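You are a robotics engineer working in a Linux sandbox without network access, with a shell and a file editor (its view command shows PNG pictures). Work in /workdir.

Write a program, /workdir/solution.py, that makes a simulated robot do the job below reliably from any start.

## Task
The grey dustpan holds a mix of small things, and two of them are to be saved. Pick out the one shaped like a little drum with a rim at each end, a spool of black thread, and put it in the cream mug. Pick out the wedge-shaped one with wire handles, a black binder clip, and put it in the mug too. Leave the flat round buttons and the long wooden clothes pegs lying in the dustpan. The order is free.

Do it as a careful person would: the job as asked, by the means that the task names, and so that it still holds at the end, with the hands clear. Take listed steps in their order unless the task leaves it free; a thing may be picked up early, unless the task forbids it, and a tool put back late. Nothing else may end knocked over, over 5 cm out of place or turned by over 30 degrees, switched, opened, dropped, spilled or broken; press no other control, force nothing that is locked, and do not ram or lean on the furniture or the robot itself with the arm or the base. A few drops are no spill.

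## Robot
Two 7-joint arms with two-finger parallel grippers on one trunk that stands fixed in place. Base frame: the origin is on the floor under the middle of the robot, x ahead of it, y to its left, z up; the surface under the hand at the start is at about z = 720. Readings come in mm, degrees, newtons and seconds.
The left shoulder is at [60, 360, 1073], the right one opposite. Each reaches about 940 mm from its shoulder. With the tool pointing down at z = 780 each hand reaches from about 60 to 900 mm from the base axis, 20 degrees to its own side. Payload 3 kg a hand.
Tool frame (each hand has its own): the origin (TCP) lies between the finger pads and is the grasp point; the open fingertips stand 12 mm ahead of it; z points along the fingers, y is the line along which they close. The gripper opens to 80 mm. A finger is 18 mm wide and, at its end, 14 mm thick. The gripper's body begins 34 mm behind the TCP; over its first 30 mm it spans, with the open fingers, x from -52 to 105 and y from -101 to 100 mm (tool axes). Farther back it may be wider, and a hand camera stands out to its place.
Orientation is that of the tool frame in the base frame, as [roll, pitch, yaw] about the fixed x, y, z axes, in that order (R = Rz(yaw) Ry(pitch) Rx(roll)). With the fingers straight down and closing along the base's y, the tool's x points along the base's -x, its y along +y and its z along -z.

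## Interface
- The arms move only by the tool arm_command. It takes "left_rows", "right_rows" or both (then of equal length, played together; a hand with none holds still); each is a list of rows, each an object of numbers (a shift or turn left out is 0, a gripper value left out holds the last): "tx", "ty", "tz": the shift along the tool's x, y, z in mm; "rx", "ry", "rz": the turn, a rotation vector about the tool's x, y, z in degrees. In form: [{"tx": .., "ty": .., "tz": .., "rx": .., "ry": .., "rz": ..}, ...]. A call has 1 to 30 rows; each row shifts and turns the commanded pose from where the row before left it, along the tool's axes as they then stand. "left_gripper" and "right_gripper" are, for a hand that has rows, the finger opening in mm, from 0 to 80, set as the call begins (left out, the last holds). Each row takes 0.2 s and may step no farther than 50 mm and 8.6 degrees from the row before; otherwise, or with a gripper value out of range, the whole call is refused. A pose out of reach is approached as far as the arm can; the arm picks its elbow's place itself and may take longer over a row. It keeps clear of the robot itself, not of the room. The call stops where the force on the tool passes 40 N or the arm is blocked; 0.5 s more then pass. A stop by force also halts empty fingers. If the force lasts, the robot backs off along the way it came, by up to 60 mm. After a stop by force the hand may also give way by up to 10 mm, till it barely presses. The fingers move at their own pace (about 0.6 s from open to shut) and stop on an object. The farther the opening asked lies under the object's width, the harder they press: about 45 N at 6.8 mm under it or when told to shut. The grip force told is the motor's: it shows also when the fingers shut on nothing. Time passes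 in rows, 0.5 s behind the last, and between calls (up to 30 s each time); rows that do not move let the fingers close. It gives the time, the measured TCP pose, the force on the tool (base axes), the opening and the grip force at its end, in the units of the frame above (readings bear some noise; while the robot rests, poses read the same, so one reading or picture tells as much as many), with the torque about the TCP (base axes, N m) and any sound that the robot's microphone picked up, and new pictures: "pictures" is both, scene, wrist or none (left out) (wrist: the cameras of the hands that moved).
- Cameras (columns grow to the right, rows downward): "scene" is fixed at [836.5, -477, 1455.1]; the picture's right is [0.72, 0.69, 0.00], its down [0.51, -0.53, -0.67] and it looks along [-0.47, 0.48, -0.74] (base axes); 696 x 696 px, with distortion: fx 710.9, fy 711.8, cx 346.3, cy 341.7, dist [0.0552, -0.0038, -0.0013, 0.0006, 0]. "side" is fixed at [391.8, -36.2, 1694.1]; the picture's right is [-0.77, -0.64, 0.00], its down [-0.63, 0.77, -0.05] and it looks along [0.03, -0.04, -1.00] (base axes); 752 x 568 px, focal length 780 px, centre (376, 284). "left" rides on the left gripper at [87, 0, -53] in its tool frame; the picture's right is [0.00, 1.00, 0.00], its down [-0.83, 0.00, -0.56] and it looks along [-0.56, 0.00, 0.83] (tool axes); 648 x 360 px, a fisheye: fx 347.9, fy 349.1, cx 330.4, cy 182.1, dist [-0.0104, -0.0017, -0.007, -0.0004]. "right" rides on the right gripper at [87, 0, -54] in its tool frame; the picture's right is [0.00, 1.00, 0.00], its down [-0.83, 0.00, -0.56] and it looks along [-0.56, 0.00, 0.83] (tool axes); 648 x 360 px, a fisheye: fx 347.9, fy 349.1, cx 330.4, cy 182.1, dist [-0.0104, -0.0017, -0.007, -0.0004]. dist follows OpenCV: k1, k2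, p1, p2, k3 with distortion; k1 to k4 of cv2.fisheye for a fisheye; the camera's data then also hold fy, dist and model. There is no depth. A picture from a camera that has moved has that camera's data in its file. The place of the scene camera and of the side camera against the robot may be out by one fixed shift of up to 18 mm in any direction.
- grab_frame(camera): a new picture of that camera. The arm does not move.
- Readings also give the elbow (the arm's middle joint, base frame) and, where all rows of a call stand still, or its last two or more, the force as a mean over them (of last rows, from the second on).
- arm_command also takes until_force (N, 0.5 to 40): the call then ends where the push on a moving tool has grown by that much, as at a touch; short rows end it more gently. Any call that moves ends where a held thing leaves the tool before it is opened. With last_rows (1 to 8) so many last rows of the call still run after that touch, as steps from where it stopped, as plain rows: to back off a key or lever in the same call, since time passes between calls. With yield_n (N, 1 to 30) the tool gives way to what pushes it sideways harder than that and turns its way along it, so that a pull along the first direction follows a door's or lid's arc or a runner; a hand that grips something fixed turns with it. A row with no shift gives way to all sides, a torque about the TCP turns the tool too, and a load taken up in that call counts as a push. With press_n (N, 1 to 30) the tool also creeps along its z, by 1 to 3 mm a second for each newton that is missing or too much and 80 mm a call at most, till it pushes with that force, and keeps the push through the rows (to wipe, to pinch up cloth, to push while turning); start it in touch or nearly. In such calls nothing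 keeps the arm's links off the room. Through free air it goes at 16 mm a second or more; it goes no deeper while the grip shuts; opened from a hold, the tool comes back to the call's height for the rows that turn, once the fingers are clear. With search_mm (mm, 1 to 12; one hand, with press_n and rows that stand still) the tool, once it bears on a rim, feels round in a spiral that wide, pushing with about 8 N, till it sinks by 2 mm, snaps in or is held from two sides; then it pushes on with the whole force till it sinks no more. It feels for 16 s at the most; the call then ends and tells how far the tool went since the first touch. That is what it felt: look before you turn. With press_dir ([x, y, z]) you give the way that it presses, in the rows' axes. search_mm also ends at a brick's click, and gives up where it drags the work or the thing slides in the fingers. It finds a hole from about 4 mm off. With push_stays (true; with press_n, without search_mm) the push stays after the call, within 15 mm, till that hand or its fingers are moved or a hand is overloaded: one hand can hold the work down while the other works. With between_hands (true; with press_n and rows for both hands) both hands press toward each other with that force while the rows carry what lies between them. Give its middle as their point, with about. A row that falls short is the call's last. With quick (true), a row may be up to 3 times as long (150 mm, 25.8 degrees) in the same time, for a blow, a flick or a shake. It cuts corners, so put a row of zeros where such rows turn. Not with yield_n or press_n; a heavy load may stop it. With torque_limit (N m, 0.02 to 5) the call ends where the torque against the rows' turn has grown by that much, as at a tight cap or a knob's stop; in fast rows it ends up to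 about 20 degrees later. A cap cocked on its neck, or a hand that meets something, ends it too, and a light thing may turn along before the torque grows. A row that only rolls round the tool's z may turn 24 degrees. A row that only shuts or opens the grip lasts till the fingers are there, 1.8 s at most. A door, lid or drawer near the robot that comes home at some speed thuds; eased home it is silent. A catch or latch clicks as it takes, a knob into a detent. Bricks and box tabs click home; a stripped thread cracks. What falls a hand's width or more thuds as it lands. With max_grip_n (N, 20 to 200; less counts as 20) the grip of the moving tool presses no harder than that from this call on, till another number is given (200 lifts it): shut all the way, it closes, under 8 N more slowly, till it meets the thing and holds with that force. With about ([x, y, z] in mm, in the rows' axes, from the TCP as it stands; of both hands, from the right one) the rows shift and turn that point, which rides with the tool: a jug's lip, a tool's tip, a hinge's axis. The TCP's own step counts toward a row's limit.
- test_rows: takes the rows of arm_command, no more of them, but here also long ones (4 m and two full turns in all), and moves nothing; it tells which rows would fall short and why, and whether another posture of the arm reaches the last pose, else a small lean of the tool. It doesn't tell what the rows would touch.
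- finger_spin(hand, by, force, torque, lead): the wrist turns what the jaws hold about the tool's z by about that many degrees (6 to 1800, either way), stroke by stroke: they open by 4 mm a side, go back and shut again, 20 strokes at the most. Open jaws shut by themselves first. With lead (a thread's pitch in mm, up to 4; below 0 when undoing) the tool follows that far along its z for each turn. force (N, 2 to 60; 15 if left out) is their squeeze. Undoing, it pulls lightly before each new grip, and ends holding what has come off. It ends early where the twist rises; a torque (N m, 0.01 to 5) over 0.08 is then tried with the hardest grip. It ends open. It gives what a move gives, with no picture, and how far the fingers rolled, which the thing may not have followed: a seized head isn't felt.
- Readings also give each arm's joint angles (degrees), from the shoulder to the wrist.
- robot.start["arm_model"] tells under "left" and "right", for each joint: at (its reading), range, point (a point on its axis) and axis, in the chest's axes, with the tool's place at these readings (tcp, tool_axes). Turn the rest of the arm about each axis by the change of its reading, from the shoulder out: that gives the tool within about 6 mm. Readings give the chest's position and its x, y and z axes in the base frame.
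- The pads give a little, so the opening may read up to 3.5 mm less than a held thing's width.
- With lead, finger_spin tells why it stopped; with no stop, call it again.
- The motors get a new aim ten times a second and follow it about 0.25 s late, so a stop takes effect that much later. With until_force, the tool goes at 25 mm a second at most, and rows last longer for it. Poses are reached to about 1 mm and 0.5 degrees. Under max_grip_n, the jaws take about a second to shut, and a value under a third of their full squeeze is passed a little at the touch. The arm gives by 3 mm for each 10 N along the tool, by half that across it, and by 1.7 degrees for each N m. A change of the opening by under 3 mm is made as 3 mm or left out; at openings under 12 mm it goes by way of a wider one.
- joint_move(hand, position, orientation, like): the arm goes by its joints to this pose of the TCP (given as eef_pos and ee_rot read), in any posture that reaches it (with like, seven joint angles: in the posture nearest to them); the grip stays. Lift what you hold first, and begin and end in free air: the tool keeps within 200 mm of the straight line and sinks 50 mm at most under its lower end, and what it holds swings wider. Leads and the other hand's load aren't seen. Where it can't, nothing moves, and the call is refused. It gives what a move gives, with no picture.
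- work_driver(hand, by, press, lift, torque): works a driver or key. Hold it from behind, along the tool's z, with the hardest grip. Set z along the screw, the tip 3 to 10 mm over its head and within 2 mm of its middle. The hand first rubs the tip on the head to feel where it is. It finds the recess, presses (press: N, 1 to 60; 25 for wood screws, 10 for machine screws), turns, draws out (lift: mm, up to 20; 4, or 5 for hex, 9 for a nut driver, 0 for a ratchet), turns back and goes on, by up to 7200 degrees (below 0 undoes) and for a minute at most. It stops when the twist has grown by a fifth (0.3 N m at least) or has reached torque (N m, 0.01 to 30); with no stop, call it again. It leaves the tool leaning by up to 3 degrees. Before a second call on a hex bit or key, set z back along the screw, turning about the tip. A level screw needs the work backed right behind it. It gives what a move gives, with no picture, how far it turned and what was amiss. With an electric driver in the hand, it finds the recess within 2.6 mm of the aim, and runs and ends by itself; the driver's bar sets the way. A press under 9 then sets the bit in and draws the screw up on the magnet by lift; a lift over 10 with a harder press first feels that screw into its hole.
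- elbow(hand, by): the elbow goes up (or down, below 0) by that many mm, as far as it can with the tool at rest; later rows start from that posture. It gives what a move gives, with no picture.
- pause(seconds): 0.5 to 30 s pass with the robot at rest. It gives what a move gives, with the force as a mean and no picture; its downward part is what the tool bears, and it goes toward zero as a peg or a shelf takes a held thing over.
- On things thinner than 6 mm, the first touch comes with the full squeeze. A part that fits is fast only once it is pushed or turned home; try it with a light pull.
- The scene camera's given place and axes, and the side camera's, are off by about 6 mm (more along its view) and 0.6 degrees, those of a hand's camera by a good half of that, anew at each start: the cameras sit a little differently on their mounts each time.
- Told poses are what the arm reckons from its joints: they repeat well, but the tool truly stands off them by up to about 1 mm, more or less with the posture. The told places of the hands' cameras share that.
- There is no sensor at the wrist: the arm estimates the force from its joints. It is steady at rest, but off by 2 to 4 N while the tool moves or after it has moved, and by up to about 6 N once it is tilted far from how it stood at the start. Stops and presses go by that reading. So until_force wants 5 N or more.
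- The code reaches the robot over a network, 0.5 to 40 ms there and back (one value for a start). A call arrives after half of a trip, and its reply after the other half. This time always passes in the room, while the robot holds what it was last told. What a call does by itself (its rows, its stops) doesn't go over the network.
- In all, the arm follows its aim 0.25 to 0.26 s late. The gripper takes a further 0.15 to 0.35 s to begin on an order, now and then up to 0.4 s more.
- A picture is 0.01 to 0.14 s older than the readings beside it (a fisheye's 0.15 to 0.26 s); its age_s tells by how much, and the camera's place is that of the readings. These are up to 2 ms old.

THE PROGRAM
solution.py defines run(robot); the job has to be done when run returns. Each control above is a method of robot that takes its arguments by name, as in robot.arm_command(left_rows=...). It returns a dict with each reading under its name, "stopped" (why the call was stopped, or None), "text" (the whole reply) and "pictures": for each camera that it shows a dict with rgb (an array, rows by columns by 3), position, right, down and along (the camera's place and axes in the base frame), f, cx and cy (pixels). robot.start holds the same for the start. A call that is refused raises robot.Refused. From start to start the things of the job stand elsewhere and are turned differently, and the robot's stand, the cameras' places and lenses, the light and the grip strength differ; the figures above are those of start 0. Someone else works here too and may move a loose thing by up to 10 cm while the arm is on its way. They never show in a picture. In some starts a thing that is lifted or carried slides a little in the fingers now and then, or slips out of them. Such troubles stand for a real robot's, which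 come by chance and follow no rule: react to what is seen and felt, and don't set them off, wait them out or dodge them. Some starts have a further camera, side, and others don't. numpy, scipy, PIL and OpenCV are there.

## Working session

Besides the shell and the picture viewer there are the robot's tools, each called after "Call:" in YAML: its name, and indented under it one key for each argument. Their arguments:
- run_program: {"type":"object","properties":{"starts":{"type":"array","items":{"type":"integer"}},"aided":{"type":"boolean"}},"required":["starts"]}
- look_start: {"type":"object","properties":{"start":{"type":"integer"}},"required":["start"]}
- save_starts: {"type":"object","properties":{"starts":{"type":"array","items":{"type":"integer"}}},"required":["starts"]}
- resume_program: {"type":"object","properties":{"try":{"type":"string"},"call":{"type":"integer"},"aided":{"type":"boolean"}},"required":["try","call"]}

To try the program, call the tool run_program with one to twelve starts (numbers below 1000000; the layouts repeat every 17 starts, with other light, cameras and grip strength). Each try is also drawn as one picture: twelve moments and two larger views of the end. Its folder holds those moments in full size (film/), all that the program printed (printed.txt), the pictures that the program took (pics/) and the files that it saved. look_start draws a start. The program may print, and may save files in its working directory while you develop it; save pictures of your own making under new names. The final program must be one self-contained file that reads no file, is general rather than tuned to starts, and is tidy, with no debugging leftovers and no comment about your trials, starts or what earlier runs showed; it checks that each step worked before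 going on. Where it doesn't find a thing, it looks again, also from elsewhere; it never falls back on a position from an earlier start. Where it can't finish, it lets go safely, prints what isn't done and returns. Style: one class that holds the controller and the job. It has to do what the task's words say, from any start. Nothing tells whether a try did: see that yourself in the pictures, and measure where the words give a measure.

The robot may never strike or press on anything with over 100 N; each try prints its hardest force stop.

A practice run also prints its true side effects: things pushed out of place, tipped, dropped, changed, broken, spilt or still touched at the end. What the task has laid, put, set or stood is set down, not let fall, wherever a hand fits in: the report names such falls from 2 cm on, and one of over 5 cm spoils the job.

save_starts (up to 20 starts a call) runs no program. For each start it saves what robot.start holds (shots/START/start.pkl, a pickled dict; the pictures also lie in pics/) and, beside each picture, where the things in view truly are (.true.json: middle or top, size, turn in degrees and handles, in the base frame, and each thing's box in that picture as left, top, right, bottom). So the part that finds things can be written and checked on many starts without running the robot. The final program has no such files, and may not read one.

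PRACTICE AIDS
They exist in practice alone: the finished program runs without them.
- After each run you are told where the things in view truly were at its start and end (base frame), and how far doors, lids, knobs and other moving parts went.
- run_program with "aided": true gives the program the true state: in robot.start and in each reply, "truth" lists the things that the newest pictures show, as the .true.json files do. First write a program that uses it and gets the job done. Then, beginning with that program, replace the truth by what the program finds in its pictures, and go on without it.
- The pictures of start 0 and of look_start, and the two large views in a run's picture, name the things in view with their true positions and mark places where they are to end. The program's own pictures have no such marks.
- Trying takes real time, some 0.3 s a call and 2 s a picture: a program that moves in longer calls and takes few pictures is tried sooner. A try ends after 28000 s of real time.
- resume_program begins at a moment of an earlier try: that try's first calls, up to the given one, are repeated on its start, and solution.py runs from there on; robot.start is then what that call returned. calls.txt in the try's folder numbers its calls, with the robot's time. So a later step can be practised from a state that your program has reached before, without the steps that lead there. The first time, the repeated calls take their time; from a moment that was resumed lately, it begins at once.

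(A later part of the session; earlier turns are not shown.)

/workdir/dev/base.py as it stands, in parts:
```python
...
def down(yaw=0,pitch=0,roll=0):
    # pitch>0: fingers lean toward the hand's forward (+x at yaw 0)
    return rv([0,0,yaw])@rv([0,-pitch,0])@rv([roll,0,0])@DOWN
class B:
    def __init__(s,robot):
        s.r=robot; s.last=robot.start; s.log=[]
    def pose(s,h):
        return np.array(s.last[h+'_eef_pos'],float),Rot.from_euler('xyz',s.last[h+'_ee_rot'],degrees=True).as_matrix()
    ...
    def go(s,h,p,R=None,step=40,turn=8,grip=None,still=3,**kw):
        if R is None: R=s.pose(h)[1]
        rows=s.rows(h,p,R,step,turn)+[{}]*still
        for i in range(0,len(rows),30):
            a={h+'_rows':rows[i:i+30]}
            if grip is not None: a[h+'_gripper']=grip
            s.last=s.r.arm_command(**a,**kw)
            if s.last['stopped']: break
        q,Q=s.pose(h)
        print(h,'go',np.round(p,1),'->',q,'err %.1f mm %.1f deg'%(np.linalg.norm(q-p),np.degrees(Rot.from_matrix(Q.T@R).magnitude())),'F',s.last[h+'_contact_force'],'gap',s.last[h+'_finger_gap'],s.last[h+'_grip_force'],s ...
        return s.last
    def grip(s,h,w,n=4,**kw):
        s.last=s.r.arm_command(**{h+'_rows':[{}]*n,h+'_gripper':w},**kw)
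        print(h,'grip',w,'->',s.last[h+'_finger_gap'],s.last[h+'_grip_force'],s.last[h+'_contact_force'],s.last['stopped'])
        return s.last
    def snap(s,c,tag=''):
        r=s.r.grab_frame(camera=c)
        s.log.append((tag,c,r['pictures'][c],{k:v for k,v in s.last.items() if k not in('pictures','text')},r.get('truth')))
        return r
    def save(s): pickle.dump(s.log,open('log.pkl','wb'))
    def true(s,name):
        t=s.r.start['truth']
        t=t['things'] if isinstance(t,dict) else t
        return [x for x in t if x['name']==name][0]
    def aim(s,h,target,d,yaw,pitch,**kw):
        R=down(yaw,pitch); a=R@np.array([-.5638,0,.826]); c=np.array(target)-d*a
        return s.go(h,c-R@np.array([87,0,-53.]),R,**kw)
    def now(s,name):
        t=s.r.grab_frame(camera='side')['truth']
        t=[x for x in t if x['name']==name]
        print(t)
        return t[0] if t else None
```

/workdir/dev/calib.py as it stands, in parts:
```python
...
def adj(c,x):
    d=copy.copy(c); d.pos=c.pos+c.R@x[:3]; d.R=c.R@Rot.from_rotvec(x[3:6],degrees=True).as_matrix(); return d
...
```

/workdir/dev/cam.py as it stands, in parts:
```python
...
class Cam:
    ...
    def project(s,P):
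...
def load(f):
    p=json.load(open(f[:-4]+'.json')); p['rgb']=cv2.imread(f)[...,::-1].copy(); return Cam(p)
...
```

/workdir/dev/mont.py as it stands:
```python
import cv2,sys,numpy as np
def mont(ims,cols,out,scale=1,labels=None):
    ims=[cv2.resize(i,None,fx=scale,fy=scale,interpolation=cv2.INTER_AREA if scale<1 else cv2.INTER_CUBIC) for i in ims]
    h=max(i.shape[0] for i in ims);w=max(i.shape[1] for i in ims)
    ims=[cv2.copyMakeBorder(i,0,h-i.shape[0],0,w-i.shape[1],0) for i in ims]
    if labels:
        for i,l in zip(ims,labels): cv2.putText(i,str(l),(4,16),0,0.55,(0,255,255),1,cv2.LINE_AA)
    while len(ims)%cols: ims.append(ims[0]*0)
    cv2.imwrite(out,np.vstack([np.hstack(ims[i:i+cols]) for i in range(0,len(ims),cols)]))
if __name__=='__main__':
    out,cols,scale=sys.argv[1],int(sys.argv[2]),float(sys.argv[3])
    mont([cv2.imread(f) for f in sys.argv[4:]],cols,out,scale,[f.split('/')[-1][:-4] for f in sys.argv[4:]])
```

View /workdir/dev/m.png

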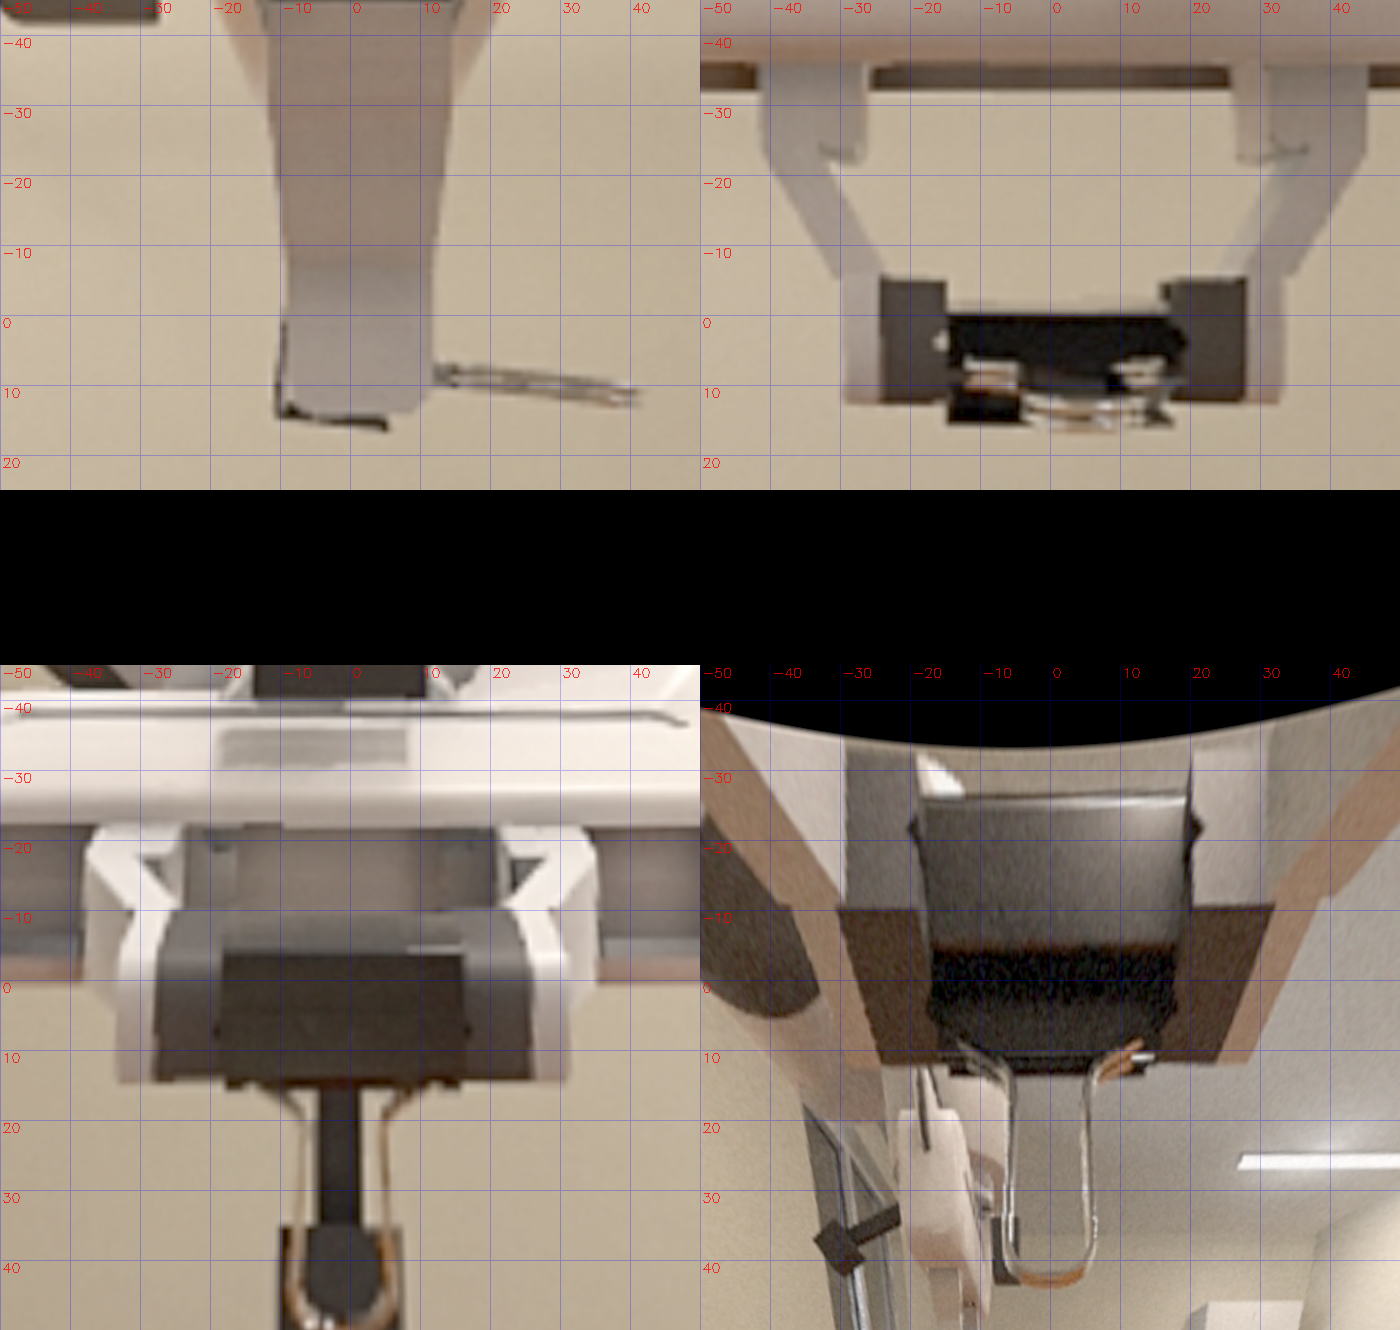

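```bash
cd /workdir; cat > dev/e3.py <<'E'
def mugc(t):
    a=np.radians(t['yaw']); return np.array(t['centre'][:2])-19*np.array([np.cos(a),np.sin(a)])
def run(robot):
    b=B(robot)
    m=mugc(b.true('mug'))
    b.go('left',[500,330,1050],down())
    s=np.array(b.true('thread spool')['centre'])
    b.go('right',[s[0],s[1],860],down(),grip=45)
    s=np.array(b.now('thread spool')['centre']) if b.now('thread spool') else s
    b.go('right',[s[0],s[1],800],down()); b.snap('right')
    b.go('right',[s[0],s[1],767+4],down(),step=10)
    b.grip('right',0,8,max_grip_n=25); b.snap('right')
    b.go('right',[s[0],s[1],890],down()); b.snap('right')
    b.go('right',[m[0],m[1],890],down()); b.snap('right')
    b.go('right',[m[0],m[1],835],down(),step=15); b.snap('right')
    b.go('right',[m[0],m[1],780],down(),step=3,until_force=6,still=0); b.snap('right'); b.snap('scene')
    q=b.pose('right')[0]
    b.go('right',q+[0,0,4],down())
    b.grip('right',b.last['right_finger_gap']+4,6); b.snap('right')
    b.go('right',q+[0,0,90],down(),step=15); b.snap('right')
    b.aim('right',[m[0],m[1],815],120,0,-33); b.snap('right')
    b.go('right',[500,-330,1000],down())
    c=np.array(b.true('binder clip')['centre']); p=c+[15,0,0]
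    b.go('left',[p[0],p[1],800],down(0),grip=46)
    b.go('left',[p[0],p[1],738],down(0),step=10)
    b.grip('left',0,8,max_grip_n=25)
    b.go('left',[p[0],p[1],890],down(0))
    b.go('right',[400,-450,1050],down())
    b.go('left',[m[0]+15,m[1],890],down(0))
    b.go('left',[m[0]+15,m[1],830],down(0),step=10); b.snap('left')
    b.grip('left',45,6); b.snap('left')
    b.go('left',[m[0]+15,m[1],900],down(0))
    b.aim('left',[m[0],m[1],815],120,-50,-20); b.snap('left')
    b.save()
E
cat dev/base.py dev/e3.py > solution.py
```

```text
(no output)
```

Call:
run_program:
  starts: [2]
  aided: true

```text
start 2: the program ran to its end; ended at 55 s after 39 calls; force stops 0; side effects: none; picture: runs/004_start2/film.png
truly, at the start (base frame, mm): thread spool middle [540.0, 60.0, 745.0], turned 90.0 degrees; mug middle [542.0, -227.0, 767.0], turned 65.0 degrees; binder clip middle [600.0, 140.0, 732.0], turned 90.0 degrees; clothes peg middle [530.0, 181.0, 729.0], turned 90.0 degrees; button middle [530.0, 130.0, 726.0], turned 90.0 degrees; marker pen middle [350.0, -290.0, 729.0], turned 102.0 degrees; dustpan middle [608.0, 100.0, 752.0], turned 180.0 degrees; tape dispenser middle [340.0, -100.0, 756.0], turned 82.0 degrees; button middle [600.0, 80.0, 725.0], turned 90.0 degrees; button middle [520.0, 10.0, 726.0], turned 90.0 degrees; clothes peg middle [610.0, 20.0, 728.0], turned 90.0 degrees
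truly, at the end (base frame, mm): thread spool middle [567.0, 12.0, 745.0], turned 90.0 degrees; mug middle [542.0, -227.0, 767.0], turned 65.0 degrees; binder clip middle [530.0, -239.0, 735.0], turned 78.0 degrees; marker pen middle [350.0, -290.0, 729.0], turned 102.0 degrees; tape dispenser middle [340.0, -100.0, 756.0], turned 82.0 degrees; button middle [520.0, 10.0, 726.0], turned 90.0 degrees; clothes peg middle [610.0, 20.0, 728.0], turned 90.0 degrees; button middle [600.0, 80.0, 725.0], turned 90.0 degrees; dustpan middle [608.0, 100.0, 752.0], turned 180.0 degrees; button middle [530.0, 130.0, 726.0], turned 90.0 degrees
truly, parts that move: L pouch zip pull turns from 0 (shut) to 175 (open) degrees: -0 at the start, -0 to -0 on the way, -0 at the end; L pouch zip slider slides from 191 (shut) to 0 (open) mm: 0 at the start, 0 to 0 on the way, 0 at the end
1.5, -0.5, 0.7] gap 45.0 0.0 None
[{'name': 'thread spool', 'centre': [540.0, 60.0, 745.0], 'size': [28.0, 28.0, 43.0], 'yaw': 90.0, 'tilt': 0, 'foot_top_z': [724.0, 767.0]}]
[{'name': 'thread spool', 'centre': [540.0, 60.0, 745.0], 'size': [28.0, 28.0, 43.0], 'yaw': 90.0, 'tilt': 0, 'foot_top_z': [724.0, 767.0]}]
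right go [540.  60. 800.] -> [540.5  59.8 800.1] err 0.5 mm 0.0 deg F [0.8, 0.0, 1.4] gap 45.0 0.1 None
right go [540.  60. 771.] -> [539.6  59.7 771. ] err 0.5 mm 0.0 deg F [0.8, -0.1, 1.4] gap 45.0 0.1 None
right grip 0 -> 0.0 26.6 [0.7, -0.2, 1.7] None
right go [540.  60. 890.] -> [539.8  60.  889.7] err 0.4 mm 0.0 deg F [1.3, -0.2, -0.4] gap 0.0 26.7 None
right go [ 534.  -244.2  890. ] -> [ 534.4 -243.7  890.3] err 0.7 mm 0.0 deg F [0.9, 0.3, -0.3] gap 0.0 26.7 None
right go [ 534.  -244.2  835. ] -> [ 534.2 -244.2  834.9] err 0.3 mm 0.0 deg F [1.0, -0.7, 0.1] gap 0.0 26.6 None
right go [ 534.  -244.2  780. ] -> [ 534.2 -244.3  780.8] err 0.8 mm 0.1 deg F [-0.5, 0.3, 3.8] gap 0.0 26.2 None
right go [ 534.2 -244.3  784.8] -> [ 534.2 -244.2  784. ] err 0.8 mm 0.0 deg F [0.4, 0.8, -0.2] gap 0.0 26.7 None
right grip 4.0 -> 3.9 0.0 [0.5, 0.7, -0.1] None
right go [ 534.2 -244.3  870.8] -> [ 533.8 -244.4  871.3] err 0.6 mm 0.0 deg F [0.0, 0.2, -1.3] gap 3.9 0.1 None
right go [ 575.3 -244.2  843.1] -> [ 575.4 -244.1  843.4] err 0.3 mm 0.3 deg F [-0.7, 0.1, -0.4] gap 3.9 0.1 None
right go [ 500 -330 1000] -> [ 500.7 -330.2 1000. ] err 0.7 mm 0.5 deg F [-0.2, -0.6, 0.0] gap 3.9 0.0 None
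left go [615. 140. 800.] -> [614.5 139.9 799.4] err 0.8 mm 0.0 deg F [-0.8, -0.6, -0.3] gap 46.0 0.0 None
left go [615. 140. 738.] -> [615.6 139.9 738.4] err 0.7 mm 0.0 deg F [-0.6, -0.6, 0.4] gap 46.0 0.0 None
left grip 0 -> 31.5 23.6 [-0.4, -0.6, 0.4] None
left go [615. 140. 890.] -> [615.  140.1 890. ] err 0.1 mm 0.0 deg F [-1.0, -0.6, -0.1] gap 31.5 23.6 None
right go [ 400 -450 1050] -> [ 399.2 -449.4 1049.9] err 1.0 mm 0.1 deg F [1.6, -0.2, -1.3] gap 3.9 0.0 None
left go [ 549.  -244.2  890. ] -> [ 548.5 -243.8  890.1] err 0.6 mm 0.0 deg F [0.1, -1.3, -1.6] gap 31.2 23.4 None
left go [ 549.  -244.2  830. ] -> [ 549.8 -244.6  830.1] err 0.9 mm 0.0 deg F [-0.2, -1.9, -0.1] gap 31.2 23.3 None
left grip 45 -> 45.2 0.1 [-0.2, -1.9, 0.1] None
left go [ 549.  -244.2  900. ] -> [ 548.8 -244.4  899.9] err 0.3 mm 0.0 deg F [0.4, -0.9, -1.1] gap 45.2 0.1 None
left go [ 555.8 -270.2  851.7] -> [ 550.8 -251.5  883.3] err 37.1 mm 36.4 deg F [0.3, -0.7, -0.4] gap 45.2 0.0 None
```

```bash
cd /workdir/dev; cat > viewu.py <<'E'
from calib import *
from mont import mont
import pickle
np.set_printoptions(suppress=True,precision=2,linewidth=160)
def view(cs,o,ex,ey,x0,x1,y0,y1,s=8,g=.6,grid=10):
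    X,Y=np.meshgrid(np.arange(x0,x1,1/s),np.arange(y0,y1,1/s)); acc=0;n=0
    for c in (cs if isinstance(cs,list) else [cs]):
        uv=c.project(np.array(o)+X[...,None]*np.array(ex)+Y[...,None]*np.array(ey)).astype(np.float32)
        acc=acc+cv2.remap(c.rgb[...,::-1].copy(),uv[...,0],uv[...,1],cv2.INTER_CUBIC).astype(float)
        n=n+cv2.remap(np.ones(c.rgb.shape[:2],np.float32),uv[...,0],uv[...,1],cv2.INTER_LINEAR)[...,None]
    im=(255*(acc/(n+1e-6)/255.).clip(0,1)**g).astype(np.uint8)
    o2=im.copy()
    for x in range(int(np.ceil(x0/grid))*grid,x1,grid): cv2.line(o2,(int((x-x0)*s),0),(int((x-x0)*s),9999),(255,0,0),1); cv2.putText(im,str(x),(int((x-x0)*s)+2,12),0,.4,(0,255,255))
    for y in range(int(np.ceil(y0/grid))*grid,y1,grid): cv2.line(o2,(0,int((y-y0)*s)),(9999,int((y-y0)*s)),(255,0,0),1); cv2.putText(im,str(y),(2,int((y-y0)*s)+12),0,.4,(0,255,255))
    return cv2.addWeighted(im,.75,o2,.25,0)
E
python3 - <<'E'
from viewu import *
xl=np.array([-3.24,1.97,2.95,.28,.24,.17]);xr=np.array([1.06,-1.01,-2.71,.29,.22,.02])
C={n:adj(load(f'../runs/003_start0/pics/{n}_left.png'),xl) for n in '001 004 007 009 012 025 028 030 033'.split()}
Cr={n:adj(load(f'../runs/003_start0/pics/{n}_right.png'),xr) for n in '002 014 016 019 021'.split()}
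ims=[view([C[k] for k in('004','007','009','012','025')],[0,100,z],[1,0,0],[0,1,0],420,790,-140,140,2.2,grid=20) for z in (722,768)]
ims.append(view(Cr['016'],[0,-18,0],[1,0,0],[0,0,-1],420,790,-800,-700,2.2,grid=20))
ims.append(view(C['012'],[0,-18,0],[1,0,0],[0,0,-1],420,790,-800,-700,2.2,grid=20))
cv2.imwrite('m.png',np.vstack([np.hstack(ims[:2]),np.hstack(ims[2:])]))
E
```

```text
(no output)
```

View /workdir/dev/m.png

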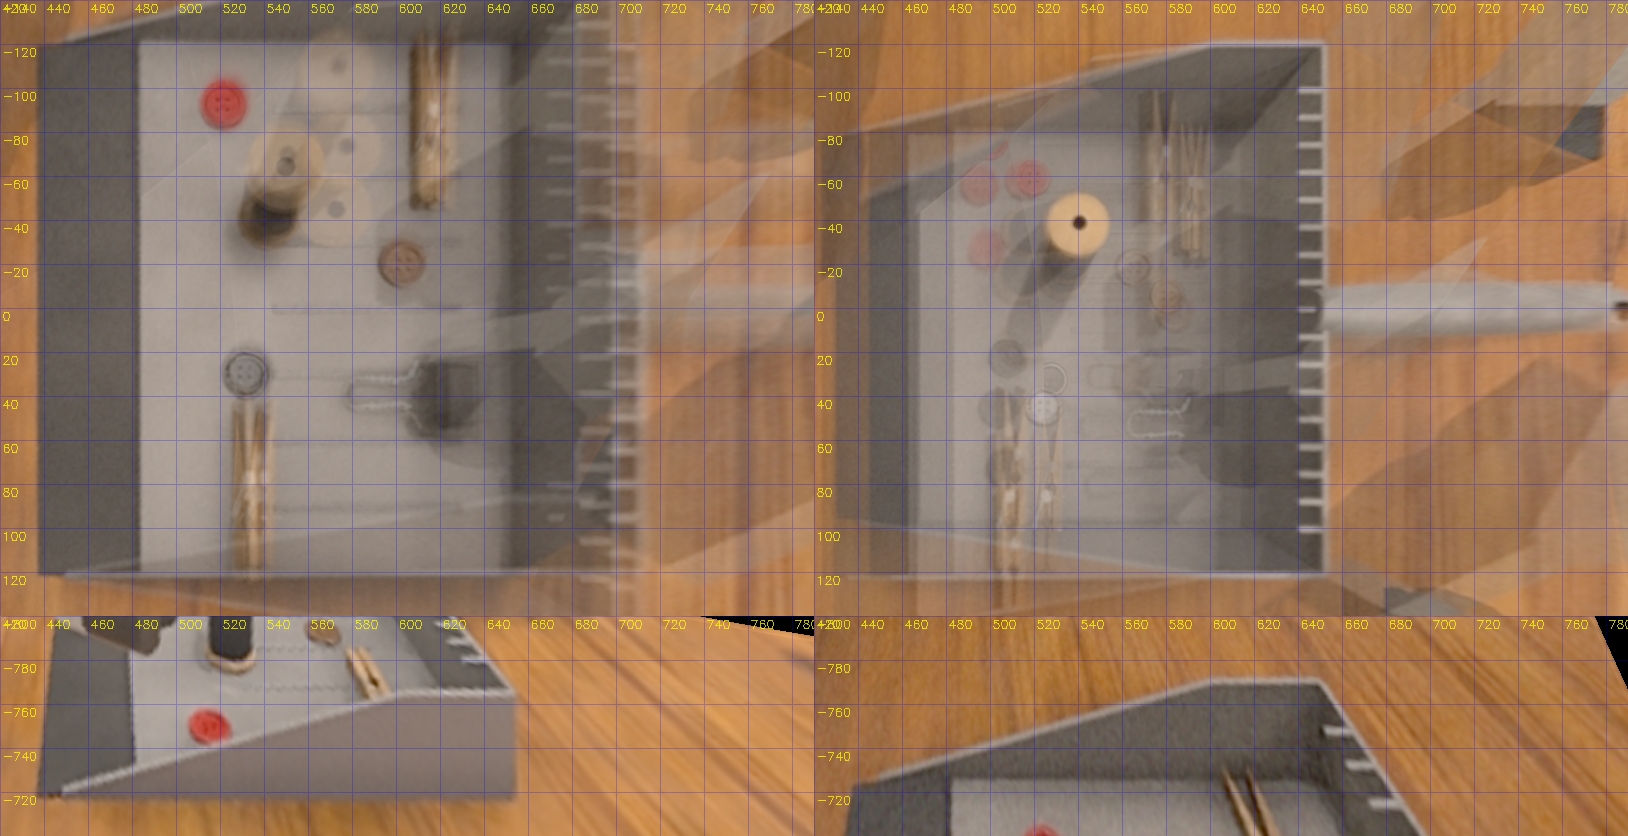

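```bash
cd /workdir/dev; python3 - <<'E'
from viewu import *
xl=np.array([-3.24,1.97,2.95,.28,.24,.17]);xr=np.array([1.06,-1.01,-2.71,.29,.22,.02])
C={n:adj(load(f'../runs/003_start0/pics/{n}_left.png'),xl) for n in '001 004 007 009 012 025 028 030 033'.split()}
Cr={n:adj(load(f'../runs/003_start0/pics/{n}_right.png'),xr) for n in '002 014 016 019 021'.split()}
C2={n:adj(load(f'../runs/002_start0/pics/{n}_left.png'),xl) for n in '009 011'.split()}
ims=[]
for k in ('025','028','033'):
    ims.append(view(C[k],[600,140,740],[1,0,0],[0,1,0],-32,40,-28,28,7,g=.45))
for k in ('025','028','033'):
    ims.append(view(C[k],[600,140,729],[1,0,0],[0,1,0],-32,40,-28,28,7,g=.45))
ims.append(view(C['028'],[600,124,723],[1,0,0],[0,0,-1],-32,40,-40,16,7,g=.35))
ims.append(view([Cr[k] for k in('002','014','016','021')],[524.4,-265,815],[1,0,0],[0,1,0],-50,76,-49,49,4,g=1))
ims.append(view([Cr[k] for k in('002',)],[524.4,-265,727],[1,0,0],[0,1,0],-50,76,-49,49,4,g=1))
mont(ims,3,'m.png')
E
```

```text
(no output)
```

View /workdir/dev/m.png

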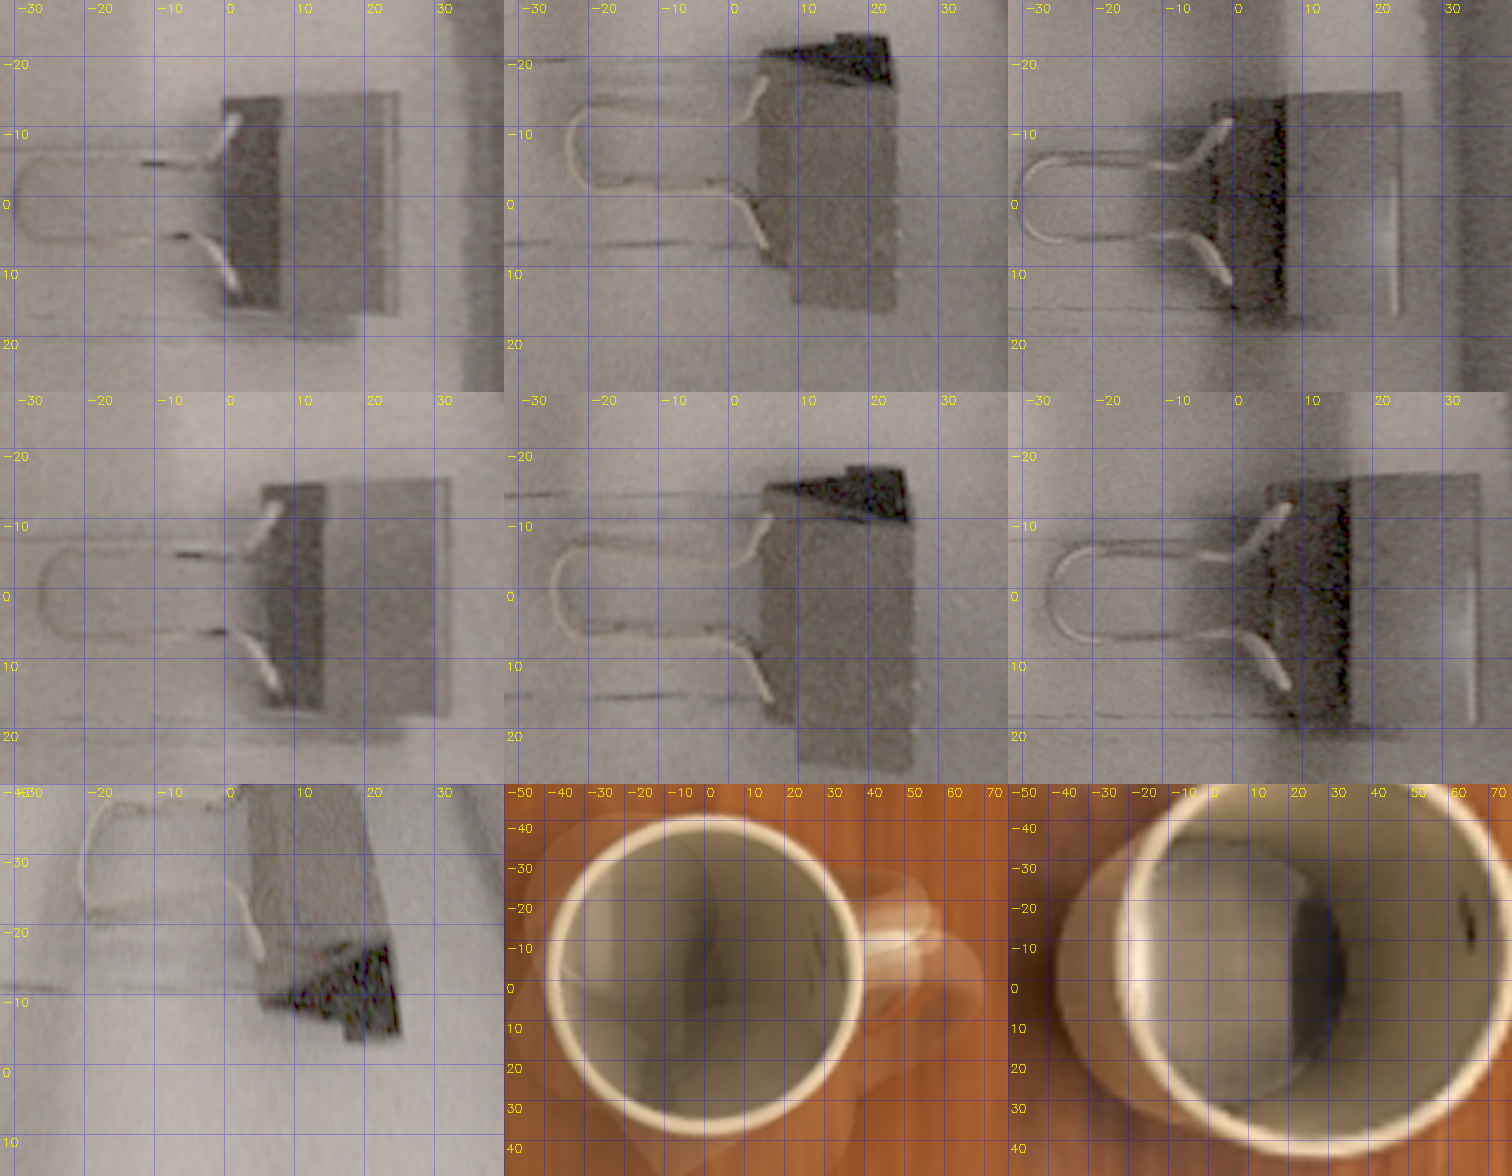

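```bash
cd /workdir; df -h . | tail -1; python3 - <<'E'
s=open('dev/base.py').read()
s=s.replace("print(h,'go'","s.say(h,'go'").replace("print(h,'grip'","s.say(h,'grip'").replace("        print(t)\n","")
s=s.replace("s.log.append((tag,c,r['pictures'][c],","p=dict(r['pictures'][c]); p['rgb']=cv2.imencode('.png',p['rgb'])[1]\n        s.seen={t['name']:t for t in r.get('truth',[])}; s.known.update(s.seen)\n        s.log.append((tag,c,p,")
s=s.replace("s.log=[]","s.log=[]; s.known={t['name']:t for t in robot.start.get('truth',[])}; s.txt=open('log.txt','w')")
s+='''    def say(s,*a): print('%.1f'%s.last['time'],*a,file=s.txt,flush=True)
'''
open('dev/base.py','w').write(s)
E
cat > dev/e4.py <<'E'
SH={'left':np.array([60,360.]),'right':np.array([60,-360.])}
PARK={'left':[450,450,1050],'right':[450,-450,1050]}
def mugc(t):
    a=np.radians(t['yaw']); return np.array(t['centre'][:2])-19*np.array([np.cos(a),np.sin(a)])
class Lost(Exception): pass
class J(B):
    cal=()
    def head(s,h,p): d=np.array(p[:2])-SH[h]; return np.degrees(np.arctan2(d[1],d[0]))
    def dist(s,h,p): return np.linalg.norm(np.array(p[:2])-SH[h])
    def use(s,h):
        o='left' if h=='right' else 'right'
        if np.linalg.norm(s.pose(o)[0]-PARK[o])>10: s.go(o,PARK[o],down(),still=0)
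        if h not in s.cal:
            s.cal+=(h,); k=1 if h=='left' else -1
            for (x,y),d,yaw,pitch in (((560,130),420,0,-32),((620,130),370,50,-5),((620,130),370,-50,-5)):
                s.aim(h,[x,k*y,720],d,yaw,pitch); s.snap(h,'survey')
    def place(s,n):
        t=s.known[n]; c=np.array(t['centre'])
        if n=='mug': c[:2]=mugc(t)
        return c
    def pick(s,h,n):
        for k in range(3):
            c=s.place(n); a=s.head(h,c); q=s.pose(h)[0]
            if q[2]<860: s.go(h,[q[0],q[1],860],still=0)
            for da in (-45,45):
                s.go(h,[c[0],c[1],860],down(a+da),grip=60); s.snap(h,'look '+n)
            t=s.known[n]; c=s.place(n)
            if t['tilt']>10: print('tilted',t); raise Lost
            yaw=a if n=='thread spool' else (t['yaw']-90-a+90)%180-90+a
            z=c[2]+21.5-4 if n=='thread spool' else c[2]-8.5+17.5
            p=c[:2]+(0 if n=='thread spool' else 15.5*np.array([np.cos(np.radians(t['yaw']-90)),np.sin(np.radians(t['yaw']-90))]))
            s.go(h,[*p,z+45],down(yaw),grip=46); s.snap(h,'hover '+n)
            if np.linalg.norm(s.place(n)-c)>2 or n not in s.seen:
                s.go(h,[*p,960],still=3); s.snap(h,'again'); print('moved at hover',n,c,s.place(n),s.known[n]['yaw']); continue
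            s.go(h,[*p,z],down(yaw),step=5,until_force=6); s.snap(h,'down '+n)
            s.grip(h,0,8,max_grip_n=30)
            if s.last[h+'_finger_gap']<10:
                s.grip(h,46); s.go(h,[*p,960]); s.snap(h,'again'); print('missed',n,c,s.place(n)); continue
            s.rel=yaw
            s.carry(h,n,[*p,790],down(yaw),step=15); return yaw
        raise Lost
    def carry(s,h,n,*a,**k):
        r=s.go(h,*a,**k)
        if r['stopped'] or r[h+'_finger_gap']<10:
            s.snap(h,'slip'); print('SLIP',n,r['stopped'],r[h+'_eef_pos'],r[h+'_finger_gap']); s.grip(h,60,15); q=s.pose(h)[0]
            s.go(h,[q[0],q[1],1000]); s.snap(h,'after slip'); s.snap('side','after slip'); print(s.known[n]); raise Lost
    def held(s,h,n,tag):
        s.snap(h,tag+' '+n); p,R=s.pose(h)
        if n in s.seen: s.say('  in hand',np.round(R.T@(np.array(s.seen[n]['centre'])-p),1),s.seen[n]['tilt'],s.seen[n]['yaw'])
    def put(s,h,n,yaw):
        s.held(h,n,'lifted'); q=s.pose(h)[0]; s.carry(h,n,[q[0],q[1],885],step=20,still=0)
        for k in range(3):
            m=s.place('mug'); a=s.head(h,m); R=down(a); off=R[:,0]*(-8 if n=='binder clip' else 0)
            s.carry(h,n,np.r_[m[:2],885]+off,R,step=30); s.held(h,n,'over mug')
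            if np.linalg.norm(s.place('mug')-m)>2: print('mug moved',m,s.place('mug')); continue
            s.carry(h,n,np.r_[m[:2],862 if n=='thread spool' else 845]+off,R,step=10); s.held(h,n,'near mug')
            if np.linalg.norm(s.place('mug')-m)>2: print('mug moved late',m,s.place('mug')); continue
            break
        s.go(h,np.r_[m[:2],814 if n=='thread spool' else 830]+off,R,step=4,until_force=6); s.held(h,n,'in mouth')
        s.grip(h,s.last[h+'_finger_gap']+5,6)
        s.go(h,np.r_[m[:2],900],R,step=20,still=0)
        s.aim(h,[m[0],m[1],815],170,a,-20) if s.dist(h,m)>690 else s.aim(h,[m[0],m[1],815],170,a,-33)
        s.snap(h,'inside')
    def job(s):
        s.use('right'); s.use('left')
        for n in ('binder clip','thread spool'):
            try:
                c,m=s.place(n),s.place('mug')
                h=min(SH,key=lambda h:max(s.dist(h,c),s.dist(h,m)))
                if max(s.dist(h,c),s.dist(h,m))>765:
                    s.use('left'); yaw=s.pick('left',n); q=s.pose('left')[0]
                    s.carry('left',n,[q[0],q[1],810],still=0); s.carry('left',n,[450,-20,810] if m[1]>-160 else [560,-90,810],down(yaw),step=30)
                    q=s.pose('left')[0]; s.go('left',[q[0],q[1],745],step=15,still=0); s.go('left',[q[0],q[1],730],step=3,until_force=6); s.grip('left',46)
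                    s.go('left',[q[0],q[1],900]); s.snap('left','relay'); h='right'
                s.use(h); s.put(h,n,s.pick(h,n))
            except Lost: pass
        s.save()
def run(robot): J(robot).job()
E
cat dev/base.py dev/e4.py > solution.py
```

```text
/dev/vda        252G  1.6G   80G   2% /
```

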